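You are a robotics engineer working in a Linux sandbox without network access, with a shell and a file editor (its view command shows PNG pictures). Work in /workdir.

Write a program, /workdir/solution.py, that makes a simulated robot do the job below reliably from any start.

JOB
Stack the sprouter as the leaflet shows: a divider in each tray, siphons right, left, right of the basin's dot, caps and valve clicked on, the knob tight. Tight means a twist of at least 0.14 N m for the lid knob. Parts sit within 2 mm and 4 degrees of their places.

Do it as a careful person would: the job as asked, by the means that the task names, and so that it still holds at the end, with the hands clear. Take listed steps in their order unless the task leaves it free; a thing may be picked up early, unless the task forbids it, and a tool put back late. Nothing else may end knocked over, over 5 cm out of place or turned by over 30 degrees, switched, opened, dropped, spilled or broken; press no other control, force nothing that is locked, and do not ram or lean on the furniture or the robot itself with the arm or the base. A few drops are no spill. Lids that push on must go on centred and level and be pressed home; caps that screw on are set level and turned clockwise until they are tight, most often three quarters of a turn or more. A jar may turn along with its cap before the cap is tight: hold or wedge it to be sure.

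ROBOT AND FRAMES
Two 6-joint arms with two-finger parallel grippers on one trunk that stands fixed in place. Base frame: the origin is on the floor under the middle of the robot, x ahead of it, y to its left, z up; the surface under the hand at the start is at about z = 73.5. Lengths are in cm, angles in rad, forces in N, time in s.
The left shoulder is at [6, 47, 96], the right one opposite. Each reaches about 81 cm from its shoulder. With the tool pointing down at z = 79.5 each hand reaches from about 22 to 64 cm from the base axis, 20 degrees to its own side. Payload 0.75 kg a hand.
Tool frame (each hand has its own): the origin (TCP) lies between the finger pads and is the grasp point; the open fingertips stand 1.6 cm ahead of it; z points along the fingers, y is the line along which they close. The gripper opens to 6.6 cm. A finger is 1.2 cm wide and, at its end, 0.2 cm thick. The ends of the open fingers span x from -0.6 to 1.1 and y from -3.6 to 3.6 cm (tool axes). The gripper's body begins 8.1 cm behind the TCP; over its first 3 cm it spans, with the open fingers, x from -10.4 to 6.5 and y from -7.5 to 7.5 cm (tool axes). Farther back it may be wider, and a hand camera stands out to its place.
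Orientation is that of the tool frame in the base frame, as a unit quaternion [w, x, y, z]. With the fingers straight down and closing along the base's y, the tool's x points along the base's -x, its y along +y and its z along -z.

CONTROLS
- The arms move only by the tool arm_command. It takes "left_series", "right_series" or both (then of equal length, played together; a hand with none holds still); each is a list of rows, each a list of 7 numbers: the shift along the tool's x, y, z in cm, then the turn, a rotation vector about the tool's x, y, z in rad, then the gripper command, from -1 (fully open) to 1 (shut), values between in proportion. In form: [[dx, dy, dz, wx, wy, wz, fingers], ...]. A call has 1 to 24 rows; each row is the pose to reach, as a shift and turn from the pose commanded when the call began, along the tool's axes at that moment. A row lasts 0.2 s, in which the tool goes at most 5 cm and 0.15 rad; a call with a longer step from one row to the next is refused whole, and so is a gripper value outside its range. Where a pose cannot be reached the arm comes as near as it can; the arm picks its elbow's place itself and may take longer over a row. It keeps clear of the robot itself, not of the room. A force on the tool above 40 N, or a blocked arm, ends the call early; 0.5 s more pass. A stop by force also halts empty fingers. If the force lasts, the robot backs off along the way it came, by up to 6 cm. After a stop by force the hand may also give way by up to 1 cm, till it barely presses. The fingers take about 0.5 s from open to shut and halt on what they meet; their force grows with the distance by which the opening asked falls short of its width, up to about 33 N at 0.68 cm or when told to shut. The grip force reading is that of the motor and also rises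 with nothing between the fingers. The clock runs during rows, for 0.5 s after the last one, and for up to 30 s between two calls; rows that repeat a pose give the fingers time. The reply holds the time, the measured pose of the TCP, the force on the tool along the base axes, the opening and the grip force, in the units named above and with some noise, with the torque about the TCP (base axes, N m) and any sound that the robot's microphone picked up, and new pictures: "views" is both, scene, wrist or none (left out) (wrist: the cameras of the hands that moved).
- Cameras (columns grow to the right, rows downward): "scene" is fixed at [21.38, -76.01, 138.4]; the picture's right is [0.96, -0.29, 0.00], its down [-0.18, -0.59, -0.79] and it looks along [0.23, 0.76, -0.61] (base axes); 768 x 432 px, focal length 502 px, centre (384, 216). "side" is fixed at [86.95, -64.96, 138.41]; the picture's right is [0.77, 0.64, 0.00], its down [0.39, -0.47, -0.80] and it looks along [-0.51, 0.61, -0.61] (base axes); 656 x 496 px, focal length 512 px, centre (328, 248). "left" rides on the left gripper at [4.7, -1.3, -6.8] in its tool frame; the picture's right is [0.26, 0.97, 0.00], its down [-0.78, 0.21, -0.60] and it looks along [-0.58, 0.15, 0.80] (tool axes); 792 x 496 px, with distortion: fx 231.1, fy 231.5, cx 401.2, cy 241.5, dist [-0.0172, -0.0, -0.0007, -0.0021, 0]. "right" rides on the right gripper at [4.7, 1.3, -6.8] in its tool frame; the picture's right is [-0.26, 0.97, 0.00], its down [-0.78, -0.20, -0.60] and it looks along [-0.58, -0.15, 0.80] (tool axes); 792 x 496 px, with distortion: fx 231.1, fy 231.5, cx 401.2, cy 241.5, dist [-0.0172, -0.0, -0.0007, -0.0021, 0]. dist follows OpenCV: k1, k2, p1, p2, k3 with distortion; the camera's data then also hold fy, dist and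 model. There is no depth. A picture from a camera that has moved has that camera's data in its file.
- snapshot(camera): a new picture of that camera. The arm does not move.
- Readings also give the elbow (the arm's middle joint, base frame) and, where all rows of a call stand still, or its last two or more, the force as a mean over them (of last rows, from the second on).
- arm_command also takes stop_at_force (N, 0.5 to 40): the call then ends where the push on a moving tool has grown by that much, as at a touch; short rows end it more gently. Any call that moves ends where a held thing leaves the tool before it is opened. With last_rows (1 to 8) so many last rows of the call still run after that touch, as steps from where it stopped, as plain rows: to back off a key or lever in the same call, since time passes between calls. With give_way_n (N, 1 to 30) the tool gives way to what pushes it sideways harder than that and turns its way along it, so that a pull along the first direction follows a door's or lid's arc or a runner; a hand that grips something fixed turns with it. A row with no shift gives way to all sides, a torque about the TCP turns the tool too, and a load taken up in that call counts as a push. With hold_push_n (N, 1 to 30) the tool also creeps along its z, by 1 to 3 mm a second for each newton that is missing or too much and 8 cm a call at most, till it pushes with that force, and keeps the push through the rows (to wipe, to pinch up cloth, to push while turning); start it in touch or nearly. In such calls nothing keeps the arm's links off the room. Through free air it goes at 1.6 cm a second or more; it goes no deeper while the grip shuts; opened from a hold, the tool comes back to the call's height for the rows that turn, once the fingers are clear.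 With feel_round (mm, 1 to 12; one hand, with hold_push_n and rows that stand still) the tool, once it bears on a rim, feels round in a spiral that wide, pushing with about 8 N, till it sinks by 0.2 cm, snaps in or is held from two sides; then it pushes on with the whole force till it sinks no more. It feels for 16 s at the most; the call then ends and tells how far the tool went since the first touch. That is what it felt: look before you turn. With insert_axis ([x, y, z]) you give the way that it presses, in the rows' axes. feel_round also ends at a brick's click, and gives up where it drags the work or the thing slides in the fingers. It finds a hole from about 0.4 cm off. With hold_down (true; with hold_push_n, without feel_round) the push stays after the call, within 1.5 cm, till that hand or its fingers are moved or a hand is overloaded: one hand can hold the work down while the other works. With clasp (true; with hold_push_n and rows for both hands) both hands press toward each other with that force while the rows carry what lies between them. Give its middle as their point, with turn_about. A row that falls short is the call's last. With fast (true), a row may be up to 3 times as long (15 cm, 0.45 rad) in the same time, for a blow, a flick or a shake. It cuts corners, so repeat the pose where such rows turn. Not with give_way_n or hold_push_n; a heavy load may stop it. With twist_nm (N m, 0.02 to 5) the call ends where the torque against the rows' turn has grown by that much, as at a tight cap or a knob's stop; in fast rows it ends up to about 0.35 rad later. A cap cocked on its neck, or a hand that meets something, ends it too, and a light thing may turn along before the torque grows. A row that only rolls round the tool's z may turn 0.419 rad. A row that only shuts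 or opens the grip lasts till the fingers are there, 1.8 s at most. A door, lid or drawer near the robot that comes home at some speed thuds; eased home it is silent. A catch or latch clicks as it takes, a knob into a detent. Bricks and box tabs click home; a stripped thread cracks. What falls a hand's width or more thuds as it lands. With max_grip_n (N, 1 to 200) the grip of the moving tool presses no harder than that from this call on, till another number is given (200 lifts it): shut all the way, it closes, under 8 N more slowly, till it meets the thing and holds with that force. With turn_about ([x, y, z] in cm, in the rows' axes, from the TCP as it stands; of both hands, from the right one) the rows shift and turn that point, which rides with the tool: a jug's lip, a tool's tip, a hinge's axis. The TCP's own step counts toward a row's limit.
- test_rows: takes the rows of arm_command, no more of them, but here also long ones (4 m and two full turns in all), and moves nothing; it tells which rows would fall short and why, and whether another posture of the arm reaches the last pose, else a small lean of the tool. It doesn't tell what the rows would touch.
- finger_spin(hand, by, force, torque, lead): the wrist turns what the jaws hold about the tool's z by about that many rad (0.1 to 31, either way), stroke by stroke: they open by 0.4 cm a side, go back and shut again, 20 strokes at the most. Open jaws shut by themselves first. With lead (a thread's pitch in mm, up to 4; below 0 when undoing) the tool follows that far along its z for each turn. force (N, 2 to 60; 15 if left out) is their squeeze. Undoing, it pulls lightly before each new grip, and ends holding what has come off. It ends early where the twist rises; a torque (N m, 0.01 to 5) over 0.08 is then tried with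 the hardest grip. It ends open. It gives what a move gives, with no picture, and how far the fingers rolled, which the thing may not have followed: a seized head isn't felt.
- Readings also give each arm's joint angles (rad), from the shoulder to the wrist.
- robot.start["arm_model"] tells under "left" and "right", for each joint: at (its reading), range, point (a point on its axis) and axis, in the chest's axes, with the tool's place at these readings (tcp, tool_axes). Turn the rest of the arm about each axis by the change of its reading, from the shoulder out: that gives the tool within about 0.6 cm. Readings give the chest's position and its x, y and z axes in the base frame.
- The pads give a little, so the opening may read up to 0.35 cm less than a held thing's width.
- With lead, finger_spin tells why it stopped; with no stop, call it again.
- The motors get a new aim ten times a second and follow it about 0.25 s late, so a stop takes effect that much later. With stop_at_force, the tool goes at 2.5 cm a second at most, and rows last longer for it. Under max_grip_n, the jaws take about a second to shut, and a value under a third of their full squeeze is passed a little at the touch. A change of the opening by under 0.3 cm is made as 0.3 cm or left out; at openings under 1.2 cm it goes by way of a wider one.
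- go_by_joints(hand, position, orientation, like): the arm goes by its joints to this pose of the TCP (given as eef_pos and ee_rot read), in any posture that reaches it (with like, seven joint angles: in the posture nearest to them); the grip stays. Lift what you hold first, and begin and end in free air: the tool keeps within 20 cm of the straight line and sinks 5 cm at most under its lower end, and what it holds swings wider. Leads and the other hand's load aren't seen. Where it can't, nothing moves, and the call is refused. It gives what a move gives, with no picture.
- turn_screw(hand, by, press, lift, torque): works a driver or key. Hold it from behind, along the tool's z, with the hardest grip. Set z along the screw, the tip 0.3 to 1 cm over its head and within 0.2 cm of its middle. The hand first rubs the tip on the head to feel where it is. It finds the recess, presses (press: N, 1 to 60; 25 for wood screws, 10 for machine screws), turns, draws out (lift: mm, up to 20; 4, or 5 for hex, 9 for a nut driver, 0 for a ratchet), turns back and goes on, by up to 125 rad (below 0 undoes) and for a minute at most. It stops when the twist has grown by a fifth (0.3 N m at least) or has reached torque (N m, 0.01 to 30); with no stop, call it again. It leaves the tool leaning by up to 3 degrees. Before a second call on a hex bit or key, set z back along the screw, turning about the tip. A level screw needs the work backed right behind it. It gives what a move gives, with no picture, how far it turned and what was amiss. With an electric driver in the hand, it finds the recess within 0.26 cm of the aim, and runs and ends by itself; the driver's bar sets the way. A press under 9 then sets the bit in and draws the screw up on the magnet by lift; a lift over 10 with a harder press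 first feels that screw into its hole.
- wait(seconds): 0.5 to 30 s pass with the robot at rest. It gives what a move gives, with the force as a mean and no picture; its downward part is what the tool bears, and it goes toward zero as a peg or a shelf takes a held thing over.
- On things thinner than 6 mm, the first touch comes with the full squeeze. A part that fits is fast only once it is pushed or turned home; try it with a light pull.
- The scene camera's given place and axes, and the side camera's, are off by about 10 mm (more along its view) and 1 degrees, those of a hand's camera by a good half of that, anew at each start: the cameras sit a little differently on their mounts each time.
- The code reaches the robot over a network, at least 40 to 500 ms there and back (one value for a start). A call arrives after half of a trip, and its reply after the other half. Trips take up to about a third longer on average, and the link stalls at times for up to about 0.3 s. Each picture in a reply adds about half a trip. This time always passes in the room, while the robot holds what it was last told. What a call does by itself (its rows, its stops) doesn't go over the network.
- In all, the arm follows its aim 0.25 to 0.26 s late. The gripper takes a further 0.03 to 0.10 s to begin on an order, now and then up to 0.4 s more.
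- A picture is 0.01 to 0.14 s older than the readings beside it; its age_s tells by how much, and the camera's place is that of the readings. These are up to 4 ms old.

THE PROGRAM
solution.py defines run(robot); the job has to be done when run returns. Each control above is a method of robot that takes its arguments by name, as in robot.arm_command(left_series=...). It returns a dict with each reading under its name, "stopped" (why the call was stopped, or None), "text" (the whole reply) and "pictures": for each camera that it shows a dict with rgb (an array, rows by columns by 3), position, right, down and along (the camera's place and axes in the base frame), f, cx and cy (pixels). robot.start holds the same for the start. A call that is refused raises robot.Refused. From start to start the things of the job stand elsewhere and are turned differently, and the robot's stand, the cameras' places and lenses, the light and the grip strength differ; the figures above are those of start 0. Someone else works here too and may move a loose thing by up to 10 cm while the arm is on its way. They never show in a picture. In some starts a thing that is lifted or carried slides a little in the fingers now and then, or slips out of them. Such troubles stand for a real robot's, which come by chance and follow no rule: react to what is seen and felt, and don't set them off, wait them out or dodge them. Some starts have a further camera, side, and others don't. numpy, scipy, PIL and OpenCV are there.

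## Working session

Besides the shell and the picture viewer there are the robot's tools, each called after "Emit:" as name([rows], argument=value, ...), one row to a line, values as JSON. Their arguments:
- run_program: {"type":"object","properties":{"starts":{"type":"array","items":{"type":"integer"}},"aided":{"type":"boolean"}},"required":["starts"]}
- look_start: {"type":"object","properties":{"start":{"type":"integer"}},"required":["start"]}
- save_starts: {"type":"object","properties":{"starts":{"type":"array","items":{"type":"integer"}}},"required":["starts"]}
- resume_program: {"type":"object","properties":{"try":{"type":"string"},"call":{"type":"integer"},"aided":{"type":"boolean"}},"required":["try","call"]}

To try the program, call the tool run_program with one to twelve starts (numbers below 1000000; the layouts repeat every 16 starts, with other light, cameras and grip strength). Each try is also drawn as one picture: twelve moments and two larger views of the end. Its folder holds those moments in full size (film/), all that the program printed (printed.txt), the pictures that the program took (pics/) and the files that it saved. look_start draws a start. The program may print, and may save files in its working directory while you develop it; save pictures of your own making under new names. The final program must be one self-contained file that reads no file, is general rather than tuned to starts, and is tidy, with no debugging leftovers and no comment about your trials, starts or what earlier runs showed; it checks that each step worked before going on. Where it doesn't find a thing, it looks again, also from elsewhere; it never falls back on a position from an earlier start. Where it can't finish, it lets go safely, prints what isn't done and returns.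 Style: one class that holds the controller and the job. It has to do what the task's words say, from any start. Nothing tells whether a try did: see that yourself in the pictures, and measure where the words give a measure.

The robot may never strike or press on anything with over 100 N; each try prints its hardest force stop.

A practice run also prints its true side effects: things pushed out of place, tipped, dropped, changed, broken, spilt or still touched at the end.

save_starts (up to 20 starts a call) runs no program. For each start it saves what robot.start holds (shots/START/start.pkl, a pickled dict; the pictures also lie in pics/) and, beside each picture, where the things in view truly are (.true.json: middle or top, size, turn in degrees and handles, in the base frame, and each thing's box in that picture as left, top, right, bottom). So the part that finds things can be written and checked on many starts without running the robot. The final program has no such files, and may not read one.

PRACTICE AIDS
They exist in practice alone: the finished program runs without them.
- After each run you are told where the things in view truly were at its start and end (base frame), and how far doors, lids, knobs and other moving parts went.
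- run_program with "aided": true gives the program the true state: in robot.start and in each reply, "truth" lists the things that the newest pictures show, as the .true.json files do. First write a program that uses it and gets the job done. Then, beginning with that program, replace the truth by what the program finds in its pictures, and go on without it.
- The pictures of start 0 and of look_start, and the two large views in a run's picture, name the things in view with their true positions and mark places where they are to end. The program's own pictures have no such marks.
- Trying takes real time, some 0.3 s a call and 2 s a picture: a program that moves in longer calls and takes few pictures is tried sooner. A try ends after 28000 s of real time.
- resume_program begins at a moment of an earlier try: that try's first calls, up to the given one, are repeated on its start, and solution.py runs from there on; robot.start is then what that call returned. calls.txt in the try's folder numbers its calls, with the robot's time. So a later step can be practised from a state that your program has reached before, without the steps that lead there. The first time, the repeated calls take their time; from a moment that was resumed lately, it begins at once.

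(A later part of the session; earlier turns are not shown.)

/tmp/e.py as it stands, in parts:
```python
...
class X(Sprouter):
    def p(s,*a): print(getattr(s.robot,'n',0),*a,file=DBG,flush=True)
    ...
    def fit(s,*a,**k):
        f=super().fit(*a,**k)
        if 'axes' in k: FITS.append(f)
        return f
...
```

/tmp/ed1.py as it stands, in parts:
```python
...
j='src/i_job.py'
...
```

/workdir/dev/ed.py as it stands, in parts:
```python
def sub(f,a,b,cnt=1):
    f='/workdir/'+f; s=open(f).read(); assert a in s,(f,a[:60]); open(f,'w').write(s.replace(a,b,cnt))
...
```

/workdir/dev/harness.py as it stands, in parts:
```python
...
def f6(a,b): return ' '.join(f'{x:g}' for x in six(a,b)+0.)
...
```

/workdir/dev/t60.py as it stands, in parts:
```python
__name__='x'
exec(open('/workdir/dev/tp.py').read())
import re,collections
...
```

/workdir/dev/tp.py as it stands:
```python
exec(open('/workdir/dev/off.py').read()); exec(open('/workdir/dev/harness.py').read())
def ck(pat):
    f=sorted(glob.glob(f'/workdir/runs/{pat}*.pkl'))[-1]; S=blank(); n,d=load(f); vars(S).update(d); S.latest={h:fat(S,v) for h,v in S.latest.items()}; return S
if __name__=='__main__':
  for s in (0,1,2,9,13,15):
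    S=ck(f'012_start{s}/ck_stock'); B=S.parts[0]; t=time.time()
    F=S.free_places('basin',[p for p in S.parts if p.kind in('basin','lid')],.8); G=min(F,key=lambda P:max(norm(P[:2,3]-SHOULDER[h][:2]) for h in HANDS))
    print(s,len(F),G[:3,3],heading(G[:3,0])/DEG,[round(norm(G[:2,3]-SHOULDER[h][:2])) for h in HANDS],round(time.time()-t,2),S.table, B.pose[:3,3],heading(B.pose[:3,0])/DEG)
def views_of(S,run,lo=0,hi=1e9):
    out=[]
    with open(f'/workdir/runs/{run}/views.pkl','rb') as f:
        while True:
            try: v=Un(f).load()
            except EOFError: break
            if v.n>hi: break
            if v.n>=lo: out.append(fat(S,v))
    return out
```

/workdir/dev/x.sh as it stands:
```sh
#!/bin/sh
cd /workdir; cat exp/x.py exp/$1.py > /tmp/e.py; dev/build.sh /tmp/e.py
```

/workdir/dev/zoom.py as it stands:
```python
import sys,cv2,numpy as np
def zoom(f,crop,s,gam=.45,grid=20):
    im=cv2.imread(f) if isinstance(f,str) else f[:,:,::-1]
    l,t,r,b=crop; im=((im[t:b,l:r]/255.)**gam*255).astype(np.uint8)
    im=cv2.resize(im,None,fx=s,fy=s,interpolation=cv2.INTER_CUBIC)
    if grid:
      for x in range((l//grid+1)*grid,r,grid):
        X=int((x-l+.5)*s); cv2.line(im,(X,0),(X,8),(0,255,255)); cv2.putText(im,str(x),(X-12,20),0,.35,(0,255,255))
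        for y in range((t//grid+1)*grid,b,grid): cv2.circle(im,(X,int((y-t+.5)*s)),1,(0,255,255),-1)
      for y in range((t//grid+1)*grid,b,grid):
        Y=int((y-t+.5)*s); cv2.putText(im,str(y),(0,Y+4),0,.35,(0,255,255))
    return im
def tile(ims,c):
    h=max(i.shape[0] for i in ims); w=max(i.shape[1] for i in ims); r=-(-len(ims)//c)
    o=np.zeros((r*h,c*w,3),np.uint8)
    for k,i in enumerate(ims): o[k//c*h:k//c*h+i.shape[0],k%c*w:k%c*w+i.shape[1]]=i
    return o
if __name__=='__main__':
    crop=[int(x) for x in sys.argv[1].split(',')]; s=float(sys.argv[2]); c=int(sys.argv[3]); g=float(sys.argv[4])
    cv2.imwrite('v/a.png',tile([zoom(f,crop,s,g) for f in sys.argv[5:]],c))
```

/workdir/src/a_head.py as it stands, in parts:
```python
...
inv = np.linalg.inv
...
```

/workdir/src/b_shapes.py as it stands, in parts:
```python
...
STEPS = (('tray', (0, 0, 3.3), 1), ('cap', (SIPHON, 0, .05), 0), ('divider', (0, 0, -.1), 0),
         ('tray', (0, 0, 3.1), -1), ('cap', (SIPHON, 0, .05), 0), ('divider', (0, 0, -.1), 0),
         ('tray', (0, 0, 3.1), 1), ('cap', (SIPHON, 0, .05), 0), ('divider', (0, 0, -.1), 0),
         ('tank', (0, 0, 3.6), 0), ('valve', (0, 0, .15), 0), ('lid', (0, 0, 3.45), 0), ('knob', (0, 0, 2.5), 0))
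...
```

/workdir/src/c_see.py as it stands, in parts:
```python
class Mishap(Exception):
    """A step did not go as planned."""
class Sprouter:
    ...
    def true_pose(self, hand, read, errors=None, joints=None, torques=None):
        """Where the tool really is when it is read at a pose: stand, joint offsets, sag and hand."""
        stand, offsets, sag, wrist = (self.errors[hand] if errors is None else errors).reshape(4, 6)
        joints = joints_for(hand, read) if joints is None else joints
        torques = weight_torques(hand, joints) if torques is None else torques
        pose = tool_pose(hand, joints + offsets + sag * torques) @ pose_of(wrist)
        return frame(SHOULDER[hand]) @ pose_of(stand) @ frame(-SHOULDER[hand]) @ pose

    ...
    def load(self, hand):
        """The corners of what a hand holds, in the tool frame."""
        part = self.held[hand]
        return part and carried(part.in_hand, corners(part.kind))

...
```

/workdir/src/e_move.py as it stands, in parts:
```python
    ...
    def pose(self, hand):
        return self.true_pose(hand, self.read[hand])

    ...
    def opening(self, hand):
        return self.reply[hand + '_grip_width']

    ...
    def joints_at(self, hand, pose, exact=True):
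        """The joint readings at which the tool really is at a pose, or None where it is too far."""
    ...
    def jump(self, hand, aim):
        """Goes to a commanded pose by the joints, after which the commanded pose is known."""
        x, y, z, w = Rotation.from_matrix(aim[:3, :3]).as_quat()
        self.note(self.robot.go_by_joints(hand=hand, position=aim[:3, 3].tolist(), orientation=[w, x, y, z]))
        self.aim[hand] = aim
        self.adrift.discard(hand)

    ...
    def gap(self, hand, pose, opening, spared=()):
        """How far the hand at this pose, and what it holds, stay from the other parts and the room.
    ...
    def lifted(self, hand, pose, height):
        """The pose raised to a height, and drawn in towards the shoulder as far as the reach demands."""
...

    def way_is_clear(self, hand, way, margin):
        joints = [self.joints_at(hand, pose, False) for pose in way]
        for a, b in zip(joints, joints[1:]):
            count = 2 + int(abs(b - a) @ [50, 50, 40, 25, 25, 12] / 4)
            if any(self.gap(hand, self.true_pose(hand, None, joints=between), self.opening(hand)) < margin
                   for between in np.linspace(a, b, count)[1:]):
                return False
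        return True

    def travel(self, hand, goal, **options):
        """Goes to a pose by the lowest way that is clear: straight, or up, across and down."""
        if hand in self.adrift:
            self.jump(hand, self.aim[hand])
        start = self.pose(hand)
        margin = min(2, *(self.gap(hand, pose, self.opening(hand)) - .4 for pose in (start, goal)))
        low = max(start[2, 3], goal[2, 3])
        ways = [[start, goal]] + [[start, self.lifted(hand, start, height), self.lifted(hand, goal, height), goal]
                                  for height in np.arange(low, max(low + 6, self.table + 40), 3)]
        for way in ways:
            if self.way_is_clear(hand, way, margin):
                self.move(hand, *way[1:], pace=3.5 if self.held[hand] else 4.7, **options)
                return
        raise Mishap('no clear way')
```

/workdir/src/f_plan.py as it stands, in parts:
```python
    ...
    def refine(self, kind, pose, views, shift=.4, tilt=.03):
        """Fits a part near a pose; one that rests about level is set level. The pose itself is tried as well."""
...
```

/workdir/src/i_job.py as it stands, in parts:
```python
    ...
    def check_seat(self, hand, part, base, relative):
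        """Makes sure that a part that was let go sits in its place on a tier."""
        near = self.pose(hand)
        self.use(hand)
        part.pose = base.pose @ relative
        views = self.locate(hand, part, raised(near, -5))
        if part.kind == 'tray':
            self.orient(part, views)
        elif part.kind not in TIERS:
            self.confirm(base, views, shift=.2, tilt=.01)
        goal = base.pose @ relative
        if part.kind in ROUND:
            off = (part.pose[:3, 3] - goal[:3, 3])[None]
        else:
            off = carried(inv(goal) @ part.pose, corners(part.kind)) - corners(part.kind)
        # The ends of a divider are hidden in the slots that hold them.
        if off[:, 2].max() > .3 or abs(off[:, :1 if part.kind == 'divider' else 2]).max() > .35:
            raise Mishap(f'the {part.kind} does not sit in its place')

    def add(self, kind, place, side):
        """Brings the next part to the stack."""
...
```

```bash
cd /workdir && export OMP_NUM_THREADS=1 OPENBLAS_NUM_THREADS=1 && cat dev/harness.py | head -120; ls runs/027_start33 | head -50; grep -n "MISHAP" runs/027_start33/dbg.txt | head -3; tail -30 runs/027_start33/dbg.txt | cut -c1-220
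```

```text
import pickle, glob, time
np.set_printoptions(precision=2, suppress=True, linewidth=200)
NAME={'sprouter basin':'basin','seed tray':'tray','water tank':'tank','sprouter lid':'lid','tray divider':'divider','siphon cap':'cap','drip valve':'valve','lid knob':'knob'}
class Proxy:
    def __init__(s,r,n=0): s.r=r; s.n=n; s.start=r.start; s.Refused=r.Refused; s.log=[]
    def __getattr__(s,k):
        f=getattr(s.r,k)
        def g(**a):
            s.n+=1; o=f(**a); s.log.append((s.n,k,{x:y for x,y in a.items() if 'series' not in x},{x:y for x,y in o.items() if x not in('pictures','truth')})); return o
        return g
class Pk(pickle.Pickler):
    def reducer_override(s,o):
        import types
        return (types.SimpleNamespace,(),dict(vars(o))) if isinstance(o,Record) else NotImplemented
class Un(pickle.Unpickler):
    def find_class(s,m,n): return Record if n=='SimpleNamespace' else super().find_class(m,n)
def dump(o,f): Pk(open(f,'wb')).dump(o)
def load(f): return Un(open(f,'rb')).load()
def slim(v):
    d=dict(vars(v)); d['layers']={}; d['clear']=None; d['rgb']=cv2.imencode('.png',v.rgb)[1] if v.rgb.ndim==3 else v.rgb; return Record(**d)
def fat(S,v):
    v=Record(**vars(v)); v.rgb=cv2.imdecode(v.rgb,1); S.place_view(v); return v
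def save(S,name):
    d={k:v for k,v in vars(S).items() if k not in('robot','reply','latest','views')}
    d['latest']={h:slim(v) for h,v in S.latest.items()}
    key=f"{S.reply['clock']}_{S.reply['left_eef_pos'][0]}_{S.reply['right_eef_pos'][1]}"
    dump((S.robot.n,d),f'ck_{name}_{S.robot.n}_{key}.pkl')
def resume(cls,robot):
    st=robot.start
    S=cls(Proxy(robot))
    if st['clock']==0: return S,False
    fs=sorted(glob.glob(f"/workdir/runs/*/ck_*_{st['left_eef_pos'][0]}_{st['right_eef_pos'][1]}.pkl"))
    if not fs:
        def miss(f):
            c,a,b=map(float,f[:-4].split('_')[-3:]); return abs(c-st['clock'])*.05+abs(a-st['left_eef_pos'][0])+abs(b-st['right_eef_pos'][1])
        fs=[min(glob.glob('/workdir/runs/*/ck_*.pkl'),key=miss)]; print('nearest checkpoint',fs,st['clock'])
    S.robot.n,d=load(fs[-1]); vars(S).update(d); S.latest={h:fat(S,v) for h,v in S.latest.items()}
    return S,True
def f6(a,b): return ' '.join(f'{x:g}' for x in six(a,b)+0.)
def six(a,b):
    return np.r_[(a[:3,3]-b[:3,3])*10,turn_of(a[:3,:3]@b[:3,:3].T)/DEG].round(1)
calls.txt
ck_basin1_53_164.3_26.89_-45.12.pkl
ck_cap3_115_317.1_27.43_2.51.pkl
ck_cap6_190_496.8_27.47_8.12.pkl
ck_cap9_257_663.2_27.57_2.57.pkl
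ck_divider10_280_718.2_27.52_0.99.pkl
ck_divider4_142_378.2_27.41_1.24.pkl
ck_divider7_214_553.5_27.46_1.18.pkl
ck_lid13_356_899.7_27.45_5.15.pkl
ck_stock_39_124.8_27.85_-45.02.pkl
ck_tank11_305_778.2_31.95_-45.83.pkl
ck_tray2_92_261.4_33.45_-45.82.pkl
ck_tray5_166_438.6_32.1_-45.86.pkl
ck_tray8_236_611.2_32.06_-45.77.pkl
ck_valve12_327_829.0_27.46_5.33.pkl
dbg.txt
film
film.png
log.pkl
moves.pkl
pics
printed.txt
solution.py
views.pkl
200:356 MISHAP Mishap('no clear way')
201:356 MISHAP Mishap('no clear way')
202:356 MISHAP Mishap('no clear way')
322   push 10 0 0 -0.4 -0.2 0.2 0 F [-4.5, -8.8, 6.7]
323   push 16 -0.2 0 -0.4 0 0 0 F [1.3, 2.3, 12.0]
324   > heard: snap
324   push 22 -0.1 -0.6 -5.6 -0.3 0.3 -0.2 F [1.4, 1.0, 16.1]
331   fit lid/2 0.69 seen 1.8: -0.3 -0.8 -0.7 0.2 -0.6 -0.1
331 GRAB lid right [49.7 -9.6 76.2] lean 12 to [32.9  5.4 92.2]
333   fit lid/1 0.81 seen 0.7: -0.2 -0.2 0.2 0 0 0
338   miss -0.1 -0.5 1.3 1.1 1.4 -0.5
340   hold w 2.07 0.46 seen 0.6: -0.1 0.1 -0.7 -0.2 0.8 0.4
344   fit tank/2 0.67 seen 1.4: 0.5 0.7 0.6 0 0 0.1
344   hold w 2.07 0.70 seen 0.6: -0.1 0.1 0.2 -0.3 -0.3 0
346   hold w 2.07 0.77 seen 0.6: -0.1 0 -0.2 0 0.3 -0.1
346   est-true [ 0.9 -0.1 -0.4] base [32.9, 5.3, 88.6] 91.0 0
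346   hover -1.1 0.9 19.1 1.5 -0.5 0.2
351   in True 0.4 0.4 -1.3 -0.1 -0.1 0.2 F [-0.2, -1.3, 8.3]
356   fit lid/2 0.71 seen 1.8: 0.1 0.7 -1.2 0 0 0.2
356   SEAT lid 0.1 0.7 -1.2 0 0 0.2 [0.  0.1 3.4] -90.0 0
356 MISHAP Mishap('no clear way')
356 MISHAP Mishap('no clear way')
356 MISHAP Mishap('no clear way')
356 MISHAP Mishap('no clear way')
356 MISHAP Mishap('no clear way')
356 MISHAP Mishap('no clear way')
356 MISHAP Mishap('no clear way')
356 MISHAP Mishap('no clear way')
356 MISHAP Mishap('no clear way')
356 MISHAP Mishap('no clear way')
356 MISHAP Mishap('no clear way')
356 MISHAP Mishap('no clear way')
359 END False 909.6 cpu 21.311712217 ['add a knob', 'tighten the knob']
```

```bash
cd /workdir && export OMP_NUM_THREADS=1 OPENBLAS_NUM_THREADS=1 && cat dev/off.py | head -40; cat exp/x.py | head -120; cat exp/e11.py
```

```text
import sys,glob,json,pickle,time; sys.path.insert(0,'/workdir/dev')
from zoom import tile,zoom
def src(*names):
    return ''.join(open(f).read() for f in sorted(glob.glob('/workdir/src/*.py')) if not names or f.split('/')[-1][0] in names)
exec(src())
np.set_printoptions(precision=2,suppress=True,linewidth=170)
def pic(f):
    d=json.load(open(f.replace('.png','.json'))); d['rgb']=cv2.imread(f)[:,:,::-1].copy(); return d
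def blank():
    class R: start=pickle.load(open('/workdir/shots/0/start.pkl','rb'))
    return Sprouter(R)
def load_run(s,run='007'):
    d=f'/workdir/runs/{run}_start{s}'; V,moves,tr=pickle.load(open(d+'/log.pkl','rb'))
    fs=[f for f in sorted(glob.glob(d+'/pics/*.png')) if '/000_' not in f]
    S=blank(); views=[]
    for (tag,h,read,w),f in zip(V,fs):
        assert h in f; v=S.make_view(h,pic(f),read,w); v.tag=tag; v.file=f; views.append(v)
    return S,views,tr
def overlay(v,items,crop=None,s=2,mask=True,gam=1):
    im=((v.rgb/255.)**gam*255).astype(np.uint8)
    if mask: im[(cv2.morphologyEx(v.clear,cv2.MORPH_GRADIENT,np.ones((2,2)))>0)]=(0,160,255)
    im=cv2.resize(im,None,fx=s,fy=s,interpolation=cv2.INTER_CUBIC)
    for kind,pose in items:
        for pts,sg in (KINDS[kind].edges if isinstance(kind,str) else [(kind,None)]):
            P=carried(inv(v.camera)@pose,pts)
            for u in pixels(v.lens,outline(P,60)[0] if sg is not None else P):
                cv2.circle(im,(int(((u[0]+.5)*s-.5)*16),int(((u[1]+.5)*s-.5)*16)),14,(255,0,255) if sg is None or sg>=0 else (255,255,0),-1,cv2.LINE_AA,4)
    if crop is not None:
        c=[int(x*s) for x in crop]; im=im[max(0,c[1]):c[3],max(0,c[0]):c[2]]
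    return im[:,:,::-1]
NAME={'sprouter basin':'basin','seed tray':'tray','water tank':'tank','sprouter lid':'lid','tray divider':'divider','siphon cap':'cap','drip valve':'valve','lid knob':'knob'}
def shape_fit(S,kind,make,x0,items,spread,names=None,step=.04):
    """items: list of [pose, views]; maximise the summed merit over shape parameters"""
    from scipy.optimize import minimize
    def f(x,keep=False):
        KINDS[kind].edges=make(*x); t=0
        for it in items:
            r=it[2].fit(kind,it[0],it[1],spread,search=False); t+=r.support
            if keep: it[0]=r.pose
        return -t/len(items)
MOVES=[]; FITS=[]; DBG=open('dbg.txt','w')
class X(Sprouter):
    def p(s,*a): print(getattr(s.robot,'n',0),*a,file=DBG,flush=True)
    def drive(s,h,*G,**k):
        q0=s.joints(h); a0=joints_for(h,s.aim[h])
        try: super().drive(h,*G,**k)
        finally: MOVES.append((s.robot.n,h,q0,a0,G[-1],joints_for(h,s.aim[h]),s.joints(h),0,six(s.pose(h),s.true_pose(h,None,joints=G[-1])),s.held[h] and s.held[h].kind))
    def view(s,h):
        v=super().view(h); v.n=s.robot.n; v.truth=s.reply.get('truth'); s.views.append(v); flush(s,12); return v
    def note(s,r):
        super().note(r)
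        t=' | '.join(l for l in r['text'].split('\n') if l and not l.startswith(('left_','right_','chest','clock','left j','right j','stops so far'))) if hasattr(s,'views') else ''
        if t: s.p('  >',t.replace('; the commanded pose is now the measured one','').replace(' tool went since the first touch','')[:400])
        return r
    def refine(s,kind,pose,views,*a,**k):
        f=super().refine(kind,pose,views,*a,**k)
        for v in views: v.items=[(kind,f.pose)]
        d=six(f.pose,pose)
        if kind in ROUND: d=np.r_[d[:3],round(np.arccos(min(1,abs(f.pose[:3,2]@pose[:3,2])))/DEG,1)]
        s.p(f'  fit {kind}/{len(views)} {f.support:.2f} seen {f.seen:.1f}:',' '.join(f'{x:g}' for x in d+0.)); return f
    def orient(s,part,views):
        a=part.pose; r=super().orient(part,views)
        if part.kind not in('tank','lid','divider') and (s.stack or len(views)<3): s.p('  orient',part.kind,round(r,2),'turned',round(norm(turn_of(a@inv(part.pose)))/DEG))
        return r
    def fit(s,*a,**k):
        f=super().fit(*a,**k)
        if 'axes' in k: FITS.append(f)
        return f
    def check_hold(s,h):
        part=s.held[h]; a=part.in_hand; FITS.clear(); super().check_hold(h); f=max(zip(FITS,SLIPS),key=lambda x:x[0].support*x[1][1])[0]; s.views[-1].items=[(part.kind,f.pose)]
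        s.p(f'  hold w {s.opening(h)} {f.support:.2f} seen {f.seen:.1f}:',f6(inv(s.views[-1].tool)@f.pose,a))
    def surround(s,part,plan):
        T=plan.start@plan.grasp.pose; s.p('GRAB',part.kind,plan.hand,part.pose[:3,3].round(1),'lean',round(np.arccos(-T[2,2])/DEG),'to',getattr(plan,'goal',plan.start)[:3,3].round(1)); super().surround(part,plan); s.p('  miss',f6(s.pose(plan.hand),T))
    def true_near(s,kind,pose):
        T=[t for t in s.views[-1].truth or [] if NAME.get(t['name'])==kind]
        return min(T,key=lambda t:norm(t['centre']-pose[:3,3])) if T else None
    def hover(s,h,base,rel):
        super().hover(h,base,rel); part=s.held[h]; P=s.pose(h)@part.in_hand; a,b=s.true_near(part.kind,P),s.true_near(base.kind,base.pose)
        if a and b: s.p('  est-true',((P[:3,3]-base.pose[:3,3]-a['centre']+b['centre'])*10).round(1),'base',b['centre'],b['yaw'],b['tilt'])
    def enter(s,h,goal):
        part=s.held[h]; n=s.robot.n; s.p('  hover',f6(s.pose(h)@part.in_hand,goal)); r=super().enter(h,goal); s.p('  in',r,f6(s.pose(h)@part.in_hand,goal),'F',s.reply[h+'_force']); return r
    def rub(s,h,pt,r):
        a=s.pose(h); super().rub(h,pt,r); s.p('  rub',r,f6(s.pose(h),a),'F',s.reply[h+'_force'])
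    def push(s,h,F):
        a=s.pose(h); super().push(h,F); s.p('  push',F,f6(s.pose(h),a),'F',s.reply[h+'_force'])
    def check_seat(s,h,part,base,rel):
        try: super().check_seat(h,part,base,rel)
        finally:
            a,b=s.true_near(part.kind,part.pose),s.true_near(base.kind,base.pose)
            s.p('  SEAT',part.kind,f6(part.pose,base.pose@rel),*([(np.array(a['centre'])-b['centre']).round(1),a['yaw']-b['yaw'],a['tilt']] if a and b else []))
    def recognise(s,part,views):
        r=super().recognise(part,views); s.p('SEARCH',part.kind,r,part.pose[:3,3].round(1),part.pose[:3,2].round(2),[(t['centre'],t['tilt']) for t in views[-1].truth or [] if NAME.get(t['name'])==part.kind]); vars(s).pop('last_fits',0); return r
    def roll(s,h,angle,*a,**k):
        super().roll(h,angle,*a,**k); r=s.reply; s.p('  roll',round(angle,2),'q5',s.joints(h)[5].round(2),'z',s.pose(h)[2,3].round(2),'F',r[h+'_force'][2],'M',r[h+'_moment'][2]); return r
    def advance(s):
        try: super().advance()
        except Exception as e: s.p('MISHAP',repr(e)); raise
        finally: logs(s)
        vars(s).pop('last_fits',0); save(s,s.stack[-1].kind+str(len(s.stack)) if s.stack else 'stock')
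        if not s.stack: s.p('table',s.table,len(s.parts),'lost',[p.kind for p in s.lost],'ends',s.ends)
def flush(S,keep):
    while len(S.views)>keep:
        with open('views.pkl','ab') as f: Pk(f).dump(slim(S.views.pop(0)))
def logs(S): dump((S.robot.log,S.mount,S.errors,S.gains),'log.pkl'); dump(MOVES,'moves.pkl')
def done(S): flush(S,0); logs(S)
def run(robot):
    S,res=resume(X,robot); S.views=[]
    try: job(S)
    except Exception:
        import traceback; S.p(traceback.format_exc()[-900:]); print('failed')
    finally: done(S)
def job(S):
    S.work(); S.withdraw(); S.p('END',S.tight,S.reply['clock'],'cpu',time.process_time(),S.left_to_do())
```

```bash
cd /workdir && export OMP_NUM_THREADS=1 OPENBLAS_NUM_THREADS=1 && cat > dev/t61.py <<'EOF'
__name__='x'
exec(open('/workdir/dev/tp.py').read())
S=ck('027_start33/ck_lid13')
S.reply={'left_grip_width':6.6,'right_grip_width':6.6}
log=load('/workdir/runs/027_start33/log.pkl')[0]
for n,k,a,o in log:
    if n==356: S.reply=o
print(S.opening('right'),S.opening('left'),S.grip, S.pose('left')[:3,3],S.pose('right')[:3,3])
class Stop(Exception): pass
def move(h,*p,**k): print('MOVE',h,[x[:3,3] for x in p]); raise Stop
S.move=move
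def wic(hand,way,margin):
    joints=[S.joints_at(hand,p,False) for p in way]; out=[]
    for a,b in zip(joints,joints[1:]):
        count=2+int(abs(b-a)@[50,50,40,25,25,12]/4)
        out.append(round(min(S.gap(hand,S.true_pose(hand,None,joints=x),S.opening(hand)) for x in np.linspace(a,b,count)[1:]),2))
    print(hand,round(margin,2),[p[:3,3].round(1) for p in way],out, [j.round(2) for j in joints[::len(joints)-1]])
    return min(out)>=margin
S.way_is_clear=wic
try: S.add(*STEPS[len(S.stack)-1])
except (Stop,Mishap) as e: print(repr(e))
EOF
python3 dev/t61.py 2>&1 | cut -c1-260
```

```text
6.57 6.6 {'left': -1.0, 'right': -1.0} [ 27.78  44.95 101.98] [32.89  4.7  96.93]
right 1.68 [array([32.9,  4.7, 96.9]), array([ 34.7, -11.5,  81.4])] [np.float64(-0.81)] [array([1.08, 0.79, 0.67, 0.03, 1.51, 2.59]), array([ 0.89,  0.69,  1.39, -0.01,  1.26,  0.29])]
right 1.68 [array([32.9,  4.7, 96.9]), array([32.9,  4.7, 96.9]), array([ 34.7, -11.5,  96.9]), array([ 34.7, -11.5,  81.4])] [np.float64(2.68), np.float64(2.5), np.float64(1.63)] [array([1.08, 0.79, 0.67, 0.03, 1.51, 2.59]), array([ 0.89,  0.69,  1.39, -0.01,
right 1.68 [array([32.9,  4.7, 96.9]), array([32.9,  4.7, 99.9]), array([ 34.7, -11.5,  99.9]), array([ 34.7, -11.5,  81.4])] [np.float64(3.15), 4.4, np.float64(1.54)] [array([1.08, 0.79, 0.67, 0.03, 1.51, 2.59]), array([ 0.89,  0.69,  1.39, -0.01,  1.26,  0.2
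right 1.68 [array([32.9,  4.7, 96.9]), array([ 31.9,   3. , 102.9]), array([ 34.7, -11.5, 102.9]), array([ 34.7, -11.5,  81.4])] [np.float64(3.93), 4.4, np.float64(1.37)] [array([1.08, 0.79, 0.67, 0.03, 1.51, 2.59]), array([ 0.89,  0.69,  1.39, -0.01,  1.26,  
right 1.68 [array([32.9,  4.7, 96.9]), array([ 31.4,   2.1, 105.9]), array([ 34.7, -11.5, 105.9]), array([ 34.7, -11.5,  81.4])] [np.float64(3.8), 4.4, np.float64(1.2)] [array([1.08, 0.79, 0.67, 0.03, 1.51, 2.59]), array([ 0.89,  0.69,  1.39, -0.01,  1.26,  0.
right 1.68 [array([32.9,  4.7, 96.9]), array([ 30.4,   0.3, 108.9]), array([ 34.7, -11.5, 108.9]), array([ 34.7, -11.5,  81.4])] [np.float64(3.95), 4.4, np.float64(0.98)] [array([1.08, 0.79, 0.67, 0.03, 1.51, 2.59]), array([ 0.89,  0.69,  1.39, -0.01,  1.26,  
right 1.68 [array([32.9,  4.7, 96.9]), array([ 29.4,  -1.4, 111.9]), array([ 33.4, -13. , 111.9]), array([ 34.7, -11.5,  81.4])] [np.float64(4.09), 4.4, np.float64(1.1)] [array([1.08, 0.79, 0.67, 0.03, 1.51, 2.59]), array([ 0.89,  0.69,  1.39, -0.01,  1.26,  0
Mishap('no clear way')
```

```bash
cd /workdir && cat dev/t60.py; sed -n 1,60p src/b_shapes.py
```

```text
__name__='x'
exec(open('/workdir/dev/tp.py').read())
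import re,collections
R=collections.defaultdict(list); rng=np.random.default_rng(0)
for r in sorted(glob.glob('runs/027*'))[int(sys.argv[1])::2]:
    r=r[5:]; cks=sorted((int(f.split('/')[-1].split('_')[2]),f.split('/')[-1].split('_')[1]) for f in glob.glob(f'runs/{r}/ck_*'))
    seats=[(int(l.split()[0]),l.split()[2]) for l in open(f'runs/{r}/dbg.txt') if ' SEAT ' in l]
    S=ck(f'{r}/ck_stock'); A=views_of(S,r)
    for n,kind in seats:
        if kind=='knob': continue
        c=[c for c in cks if c[0]>=n and c[1].startswith(kind)][0]; S=ck(f'{r}/ck_{c[1]}_{c[0]}_'); G=S.stack[-1].pose; base=S.stack[-3 if kind=='divider' else -1]
        V=[Record(**vars(v)) for v in A if v.n<=n][-2:]
        f=S.refine(kind,G,V); s=rng.choice([1,-1])
        if kind=='divider':
            G=S.refine('tray',base.pose,V,.2,.01).pose@inv(base.pose)@G
            W=[G,G@frame((0,5.3*s,0))@spun(.06*rng.choice([1,-1]))@frame((0,-5.3*s,0)),G@frame((0,5.3*s,0))@spun(.1*s,0)@frame((0,-5.3*s,0)),raised(G,-.6)]
        else:
            T=G@spun(rng.integers(4)*np.pi/2); W=[G]+[frame((0,0,0))@T@frame((0,5.5+d,0))@spun(a,0)@frame((0,-5.5,0))@inv(T)@G for d,a in((.2,.045),(-.2,.045))]+[frame((.2,.2,-.5))@G]
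        R[kind].append([S.rate(kind,w,V,[.03,.03,.02,.001,.001,.004],search=False).support/f.support for w in W])
dump(dict(R),f'/tmp/seat{sys.argv[1]}.pkl')


def square(half, z, corner=.6):
    """The outline of a square with rounded corners."""
    angles = (np.arange(4)[:, None] + np.linspace(0, 1, 5)).ravel() * np.pi / 2
    middles = np.repeat([[1, 1], [-1, 1], [-1, -1], [1, -1]], 5, axis=0) * (half - corner)
    return np.c_[middles + corner * np.c_[np.cos(angles), np.sin(angles)], np.full(20, z)]


def rings(*profile):
    """Points of a round body, from pairs of radius and height."""
    angles = np.arange(32) * np.pi / 16
    return np.vstack([np.c_[r * np.cos(angles), r * np.sin(angles), np.full(32, z)] for r, z in profile])


def block(xs, ys, zs):
    return np.stack(np.meshgrid(xs, ys, zs, indexing='ij'), -1).reshape(-1, 3).astype(float)


def box(outer, inner, height, floor):
    """The solids of an open square box: four walls and a floor, each as a middle and half sizes."""
    middle, half = (outer + inner) / 2, (outer - inner) / 2
    return [(s * middle, 0, 0, half, outer, height / 2) for s in (1, -1)] + [
        (0, s * middle, 0, outer, half, height / 2) for s in (1, -1)] + [
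        (0, 0, (floor - height) / 2, outer, outer, floor / 2)]


def rim_edges(height):
    """The edges of a tray or the tank: the rim's outside and inside, and the outline of the walls."""
    shoulder = square(5.806, height / 2 - .03, .52)
    return [(shoulder, 1), (square(5.497, height / 2 - .11, .25), -1),
            (np.vstack([shoulder, square(5.806, .68 - height / 2, .52)]), 1)]


def round_edges(*profile):
    """The edges of a round part: its outline, and the shoulder under its top."""
    return [(rings(*profile), 1), (rings(profile[1]), 1)]


# The parts, each about its middle. An edge is the outline of a convex set of points, with the sign of the
# step in the part's colour from outside to inside; crisp is the share of the edges that a good fit meets.
SIPHON = 2.8
KINDS = {
    'basin': Record(colour='green', size=(12.6, 12.6, 4.), crisp=.5, solids=box(6.3, 5.5, 4., .5),
                    edges=[(np.vstack([square(6.37, 1.75, .93), square(6.17, 2., .73)]), 1),
                           (square(5.49, 1.9, .2), -1)]),
    'tray': Record(colour='white', size=(11.6, 11.6, 3.6), crisp=.6, edges=rim_edges(3.6),
                   solids=box(5.8, 5.5, 3.6, .7) + [(SIPHON, 0, -.6, .4, .4, .55), (0, 5.3, 0, .5, .2, 1.3),
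                                                    (0, -5.3, 0, .5, .2, 1.3)]),
    'tank': Record(colour='blue', size=(11.6, 11.6, 4.6), crisp=.6, solids=box(5.8, 5.5, 4.6, .7),
                   edges=rim_edges(4.6)),
    'lid': Record(colour='green', size=(11.6, 11.6, 3.3), crisp=.65,
                  solids=[(0, 0, -1.25, 5.8, 5.8, .4), (0, 0, .4, 1, 1, 1.25)],
                  edges=[(np.vstack([square(5.79, -.85, .53), square(5.78, -1.14, .53)]), 1)]),
    'divider': Record(colour='green', size=(.3, 10.9, 2.2), crisp=.55, solids=[(0, 0, 0, .15, 5.45, 1.1)],
                      edges=[(block([-.15, .15], [-5.35, 5.35], [-1.03, 1.09]), 1)]),
    'cap': Record(colour='red', size=(1.6, 1.6, 2.), crisp=.55, solids=[(0, 0, 0, .75, .75, 1)],
                  edges=round_edges((.79, -.98), (.79, .825), (.6, 1.))),
    'valve': Record(colour='yellow', size=(2., 2., 2.8), crisp=.5, solids=[(0, 0, 0, .95, .95, 1.4)],
                    edges=round_edges((.995, -1.37), (.978, 1.25), (.77, 1.4))),
```

```bash
cd /workdir && sed -n 60,230p src/b_shapes.py
```

```text
                    edges=round_edges((.995, -1.37), (.978, 1.25), (.77, 1.4))),
    'knob': Record(colour='white', size=(3.2, 3.2, 2.8), crisp=.38, solids=[(0, 0, 0, 1.5, 1.5, 1.4)],
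                   edges=round_edges((1.56, 0.), (1.57, 1.15), (1.32, 1.4))),
}
# In the fingers' shade the knob may be lighter or darker than what lies behind it.
HELD_EDGES = {'knob': [(rings((1.57, 0), (1.56, 1.1), (1.25, 1.4)), 0), (rings((1.25, 1.4)), 0)]}

COUNTS = {'tank': 1, 'tray': 3, 'lid': 1, 'divider': 3, 'cap': 3, 'valve': 1, 'knob': 1}
ROOM = 18
SURE = .25
HOLE = .25
ROUND = ('cap', 'valve', 'knob')
BOXES = ('basin', 'tray', 'tank')
LEANS = (0, 12, -12, 24, -24, 36, -36)

# How strongly a pixel shows a colour, and whether it has that colour at all.
STRENGTH = {
    'green': lambda r, g, b: 2 * g - r - b,
    'blue': lambda r, g, b: 2 * b - r - g,
    'red': lambda r, g, b: r - g,
    'yellow': lambda r, g, b: .5 * (r + g) - 1.55 * b,
    'white': lambda r, g, b: np.minimum(np.minimum(r, g), b),
    'light': lambda r, g, b: .3 * r + .6 * g + .1 * b,
    'black': lambda r, g, b: -2.5 * np.minimum((r + g + b) / 3, 130),
}
HAS_COLOUR = {
    'green': lambda r, g, b: g > 1.2 * np.maximum(r, b) + 3,
    'blue': lambda r, g, b: (b > 1.4 * g) & (b > r + 15),
    'red': lambda r, g, b: r > 1.9 * g + 15,
    'yellow': lambda r, g, b: (g > 2.1 * b + 8) & (r > g) & (r < 1.7 * g),
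    'white': lambda r, g, b: (abs(b - r) < .11 * g) & (abs(2 * g - r - b) < .14 * g) & (g > 70),
    'wood': lambda r, g, b: (r > 1.05 * g) & (r < 1.6 * g) & (b < .88 * g) & (b > .48 * g) & (g > 35),
    'board': lambda r, g, b: (b - r > .11 * g) & (r > .6 * g) & (b > g) & (b < 1.35 * g) & (g > 35),
}

# A finger in the tool frame, y counted from its pad: sections of z, x from, x to, y from, y to.
FINGER = ((1.6, -.05, .95, 0, .2), (-2, -1.3, 1.95, .1, 1.7), (-4, -2, 2.55, .2, 2.8), (-6, -2.4, 3.5, .3, 3),
          (-7, -2.4, 1, .3, 7))
# Its sharp edges, as a start, an end and a direction away from the finger.
FINGER_EDGES = (((.945, .2, 1.58), (1.566, 1.457, -1.42), (0, 1, 0)),
                ((-.035, 0, 1.58), (-1.8, .48, -3.42), (-1, 0, 0)),
                ((.1, 0, 1.58), (.8, 0, 1.58), (0, 0, 1)))
# The bracket on the gripper's back, as x and z along its outline.
BRACKET = ((-4.5, -11), (-6.3, -11), (-8.2, -10.3), (-10.2, -9.5), (-10.8, -10.6), (-11.3, -11.8), (-10, -13.5))
TIP = .45
# The x and z of the upper front edge of the platform that carries the arms.
PLATFORM = (17.3, 83.3)
FULL_OPENING = 6.6
# The plan of the table: cell size, and the x and y of each cell.
CELL = .4
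PLAN = np.stack(np.meshgrid(np.arange(16, 78, CELL), np.arange(-70, 74, CELL), indexing='ij'), -1)


def cells_of(points):
    """The columns and rows of points in the plan of the table."""
    return (points[:, 1::-1] - PLAN[0, 0, ::-1]) / CELL


def usual_mount(hand):
    """Where a hand's camera sits in its tool frame, before the fingers tell better."""
    s = SIDE[hand]
    axes = np.array([[.256 * s, .967, 0], [-.775, .205 * s, -.597], [-.577, .153 * s, .802]]).T
    return frame((4.76, -1.27 * s, -6.76), Rotation.from_matrix(axes).as_matrix())


def pixels(lens, points):
    """Where points in a camera's frame show in its picture."""
    fx, fy, cx, cy, k1, k2, p1, p2, k3 = lens
    depth = np.maximum(points[..., 2], .2)
    x, y = np.clip(points[..., 0] / depth, -30, 30), np.clip(points[..., 1] / depth, -30, 30)
    r = np.minimum(x * x + y * y, 6)
    gain = 1 + r * (k1 + r * (k2 + r * k3))
    return np.stack([(x * gain + 2 * p1 * x * y + p2 * (r + 2 * x * x)) * fx + cx,
                     (y * gain + 2 * p2 * x * y + p1 * (r + 2 * y * y)) * fy + cy], -1)


def sampled(image, places, border=cv2.BORDER_REPLICATE):
    places = np.asarray(places, np.float32)
    values = cv2.remap(image, places if places.ndim == 3 else places[None], None, cv2.INTER_LINEAR,
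                       borderMode=border)
    return values if places.ndim == 3 else values[0]


def outline(points, count):
    """Samples the outline of a convex set (camera frame): places, and directions along it."""
    flat = (points[:, :2] / np.maximum(points[:, 2:], .2) * 1000).astype(np.float32)
    order = cv2.convexHull(flat, returnPoints=False)[:, 0]
    loop = points[np.r_[order, order[0]]]
    sides = np.diff(loop, axis=0)
    lengths = norm(sides, axis=1)
    ends = np.cumsum(lengths)
    along = (np.arange(count) + .5) / count * ends[-1]
    index = np.searchsorted(ends, along)
    directions = unit(sides)[index]
    return loop[index + 1] - directions * (ends[index] - along)[:, None], directions


def corners(kind):
    return block(*np.outer(KINDS[kind].size, [-.5, .5]))


@lru_cache(None)
def hand_points(opening):
    """Points on the fingers, the gripper's body and the cameras, in the tool frame."""
    table = np.array(FINGER)[::-1]
    across = np.linspace(-2.4, 2.4, 5)
    points = [block([-2.4, 1], np.linspace(-7.5, 7.5, 11), [-7.5]), block([4, 6.5], across, [-6.5, -9]),
              block([-4, 0, 4], [-4, 0, 4], [-13, -18, -23])] + [block([x], across, [z]) for x, z in BRACKET]
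    for z in np.r_[1.6:-1.5:-.4, -2:-6.1:-.8]:
        back, front, inner, outer = (np.interp(z, table[:, 0], column) for column in table.T[1:])
        section = block(np.linspace(back, front, 4), np.linspace(inner, outer, 2 + (z < -1)) + opening / 2, [z])
        points += [section, section * [1, -1, 1]]
    return np.vstack(points)


def gap_between(points, parts):
    """The least distance from the points to the solids of the parts."""
    gap = 5.
    for part in parts:
        local = carried(inv(part.pose), points)
        local = local[(abs(local) < np.array(KINDS[part.kind].size) / 2 + gap).all(1)]
        if len(local):
            solids = np.array(KINDS[part.kind].solids)[:, None]
            beyond = abs(local - solids[..., :3]) - solids[..., 3:]
            gap = min(gap, (norm(np.maximum(beyond, 0), axis=2) + np.minimum(beyond.max(2), 0)).min())
    return gap


def overlaps(kind, pose, parts):
    """Whether, seen from above, a part at this pose would take the room of one of these."""
    inner = carried(pose, block(*np.outer(KINDS[kind].size, [-.3, 0, .3]))) * [1, 1, 0]
    return any(np.all(abs(carried(inv(part.pose), inner + part.pose[2, 3] * UP))
                      < np.array(KINDS[part.kind].size) / 2 + .1, axis=1).any() for part in parts)


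# Where a hand looks from to survey its side: x, y outwards and lean in degrees.
SURVEY = ((31, 42, 0), (36, 42, 15), (43, 42, 28), (43, 16, 28), (36, 16, 15), (31, 16, 0))
# Where its camera stands round the basin, where in the picture it has the basin, and the wrist's roll.
CIRCLE = ((-8, 10, 22, 0, 0), (-14, 6, 18, 0, -1.4), (-10, 30, 30, -.6, -2.4), (-16, 18, 16, .5, -.7),
          (-20, 10, 30, -.5, 1), (0, 14, 20, 0, 1.6), (4, 26, 24, .6, 2.6))
# Where the table is searched.
SWEEP = block([37, 56], np.arange(-55, 56, 22), [0])
# The leaflet's steps: a part, its place in the frame of the last tier, and the side of a tray's siphon.
STEPS = (('tray', (0, 0, 3.3), 1), ('cap', (SIPHON, 0, .05), 0), ('divider', (0, 0, -.1), 0),
         ('tray', (0, 0, 3.1), -1), ('cap', (SIPHON, 0, .05), 0), ('divider', (0, 0, -.1), 0),
         ('tray', (0, 0, 3.1), 1), ('cap', (SIPHON, 0, .05), 0), ('divider', (0, 0, -.1), 0),
         ('tank', (0, 0, 3.6), 0), ('valve', (0, 0, .15), 0), ('lid', (0, 0, 3.45), 0), ('knob', (0, 0, 2.5), 0))
# How far over its place a part meets what it goes into or onto.
ENTRY = {'tray': .5, 'tank': .5, 'lid': .5, 'divider': 2.4, 'cap': .9, 'valve': .65, 'knob': .55}
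# How far over its place it may seem to be once it has gone in.
SEATED = {'tray': .27, 'tank': .27, 'lid': .27, 'divider': .4, 'cap': .6, 'valve': .4, 'knob': .27}
# Where else, in cm, a part is tried that does not go in.
PROBES = ((0, 0, 0), (0, 0, 0), (.2, 0, 0), (0, .2, 0), (-.2, 0, 0), (0, -.2, 0))
# How far a held part may have slid in the fingers, and how readily that is believed.
SLIPS = ((0, 1), (.6, .8), (1.2, .7))
TIERS = (*BOXES, 'lid')
CLICKING = ('cap', 'valve')
CLICK_FORCES = (10, 16, 22, 28, 33)
# The knob's place on the lid when it is tight, the twist to reach (N m) and the length of the wrist's strokes.
KNOB_HOME = (0, 0, 2.05)
TIGHT = .3
STROKE = 4.8
# How far from its shoulder a hand can stand upright over the knob.
UPRIGHT_REACH = 54
TRIES = 12
```

```bash
cd /workdir && export OMP_NUM_THREADS=1 OPENBLAS_NUM_THREADS=1 && cp -r src src_v26 && cat > /tmp/ed1.py <<'EOF'
exec(open('/workdir/dev/ed.py').read())
between('src/e_move.py','    def way_is_clear(',None,'''    def way_is_clear(self, hand, way, margin):
        joints = [self.joints_at(hand, pose, False) for pose in way]
        if any(angles is None for angles in joints):
            return False
        for a, b in zip(joints, joints[1:]):
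            count = 2 + int(abs(b - a) @ [50, 50, 40, 25, 25, 12] / 4)
            if any(self.gap(hand, self.true_pose(hand, None, joints=between), self.opening(hand)) < margin
                   for between in np.linspace(a, b, count)[1:]):
                return False
        return True

    def ways(self, hand, start, goal):
        """Ways between two poses, the simplest and lowest first: straight, or up, across and down."""
        yield [start, goal]
        low = max(start[2, 3], goal[2, 3])
        for legs, height in product((1, 3), np.arange(low, max(low + 6, self.table + 40), 3)):
            up, down = ([self.lifted(hand, pose, z) for z in np.linspace(pose[2, 3], height, legs + 1)[1:]]
                        for pose in (start, goal))
            yield [start, *up, *down[::-1], goal]

    def travel(self, hand, goal, **options):
        """Goes to a pose by the first way that is clear, by a wide margin where there is one."""
        if hand in self.adrift:
            self.jump(hand, self.aim[hand])
        start = self.pose(hand)
        room = min(self.gap(hand, pose, self.opening(hand)) for pose in (start, goal)) - .4
        for margin in (2, .7):
            for way in self.ways(hand, start, goal):
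                if self.way_is_clear(hand, way, min(margin, room)):
                    self.move(hand, *way[1:], pace=3.5 if self.held[hand] else 4.7, **options)
                    return
        raise Mishap('no clear way')
''')
sub('src/i_job.py','''        """Makes sure that a part that was let go sits in its place on a tier."""
        near = self.pose(hand)
''','''        """Makes sure that a part that was let go is in its place on a tier: found there, or fitting there as well."""
        def support(pose):
            return self.fit(part.kind, pose, views, [.03, .03, .02, .001, .001, .004], search=False).support

        near = self.pose(hand)
''')
sub('src/i_job.py','''        if off[:, 2].max() > .3 or abs(off[:, :1 if part.kind == 'divider' else 2]).max() > .35:
            raise''','''        astray = off[:, 2].max() > .3 or abs(off[:, :1 if part.kind == 'divider' else 2]).max() > .35
        if astray and support(goal) < .8 * support(part.pose):
            raise''')
EOF
python3 /tmp/ed1.py && python3 dev/t61.py 2>&1 | tail -3 | cut -c1-300; grep -h -B3 "does not sit" runs/027_start{35,54}/dbg.txt | cut -c1-200
```

```text
right 1.68 [array([32.9,  4.7, 96.9]), array([32.9,  4.7, 96.9]), array([32.9,  4.7, 96.9]), array([32.9,  4.7, 96.9]), array([ 34.7, -11.5,  96.9]), array([ 34.7, -11.5,  91.8]), array([ 34.7, -11.5,  86.6]), array([ 34.7, -11.5,  81.4])] [np.float64(2.68), np.float64(2.68), np.float64(2.68), np.fl
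MOVE right [array([32.89,  4.7 , 96.93]), array([32.89,  4.7 , 96.93]), array([32.89,  4.7 , 96.93]), array([ 34.7 , -11.49,  96.93]), array([ 34.7 , -11.49,  91.75]), array([ 34.7 , -11.49,  86.58]), array([ 34.7 , -11.49,  81.4 ])]
Stop()
326   fit divider/2 0.57 seen 2.0: 2.1 -0.8 2.3 1 -2.9 -2
326   fit tray/2 0.55 seen 1.6: 0 0.4 0 0 0 -0.3
326   SEAT divider 2 -1.2 2.4 1 -2.9 -1.7 [ 0.   0.  -0.1] 180.0 0
326 MISHAP Mishap('the divider does not sit in its place')
--
350   fit divider/2 0.57 seen 2.0: -0.2 -1.4 2.9 1.2 -2.5 -1.7
350   fit tray/2 0.57 seen 1.6: -2 0.1 0.1 0 0 -0.2
350   SEAT divider 1.8 -1.4 2.8 1.1 -2.6 -1.5 [ 0.   0.  -0.1] 180.0 0
350 MISHAP Mishap('the divider does not sit in its place')
--
208   fit tray/2 0.63 seen 1.9: -0.9 0 0.5 1 -1.8 -0.1
208   orient tray 0.65 turned 0
208   SEAT tray -0.9 0 0.5 1 -1.8 -0.1 [0.  0.  3.1] 179.0 0
208 MISHAP Mishap('the tray does not sit in its place')
```

```bash
cd /workdir && export OMP_NUM_THREADS=1 OPENBLAS_NUM_THREADS=1 && cat > dev/t62.py <<'EOF'
__name__='x'
exec(open('/workdir/dev/tp.py').read())
for r,n,kind in (('027_start35',326,'divider'),('027_start35',350,'divider'),('027_start54',208,'tray')):
    cks=sorted((int(f.split('/')[-1].split('_')[2]),f.split('/')[-1].split('_')[1]) for f in glob.glob(f'runs/{r}/ck_*'))
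    c=[c for c in cks if c[0]>=n and c[1].startswith(kind)][0]; S=ck(f'{r}/ck_{c[1]}_{c[0]}_'); G=S.stack[-1].pose; base=S.stack[-3 if kind=='divider' else -1]
    V=views_of(S,r,n-3,n)[-2:]
    f=S.refine(kind,G,V)
    if kind=='divider': G=S.refine('tray',base.pose,V,.2,.01).pose@inv(base.pose)@G
    sup=lambda p:S.fit(kind,p,V,[.03,.03,.02,.001,.001,.004],search=False).support
    print(r,n,f6(f.pose,G),round(sup(G),2),round(sup(f.pose),2),round(sup(G)/sup(f.pose),2))
EOF
python3 dev/t62.py
```

```text
027_start35 326 2 -1.2 2.4 1 -2.9 -1.7 0.46 0.57 0.81
027_start35 350 1.8 -1.4 2.8 1.1 -2.6 -1.5 0.46 0.58 0.79
027_start54 208 -0.2 0.5 -0.6 0 0.1 -0.2 0.63 0.64 0.98
```

```bash
cd /workdir && sed -i 's/support(goal) < .8 \* support/support(goal) < .75 * support/' src/i_job.py && cp -r src src_v27 && dev/x.sh e11 && awk 'length>120' src/*.py | wc -l
```

```text
1844 solution.py
0
```

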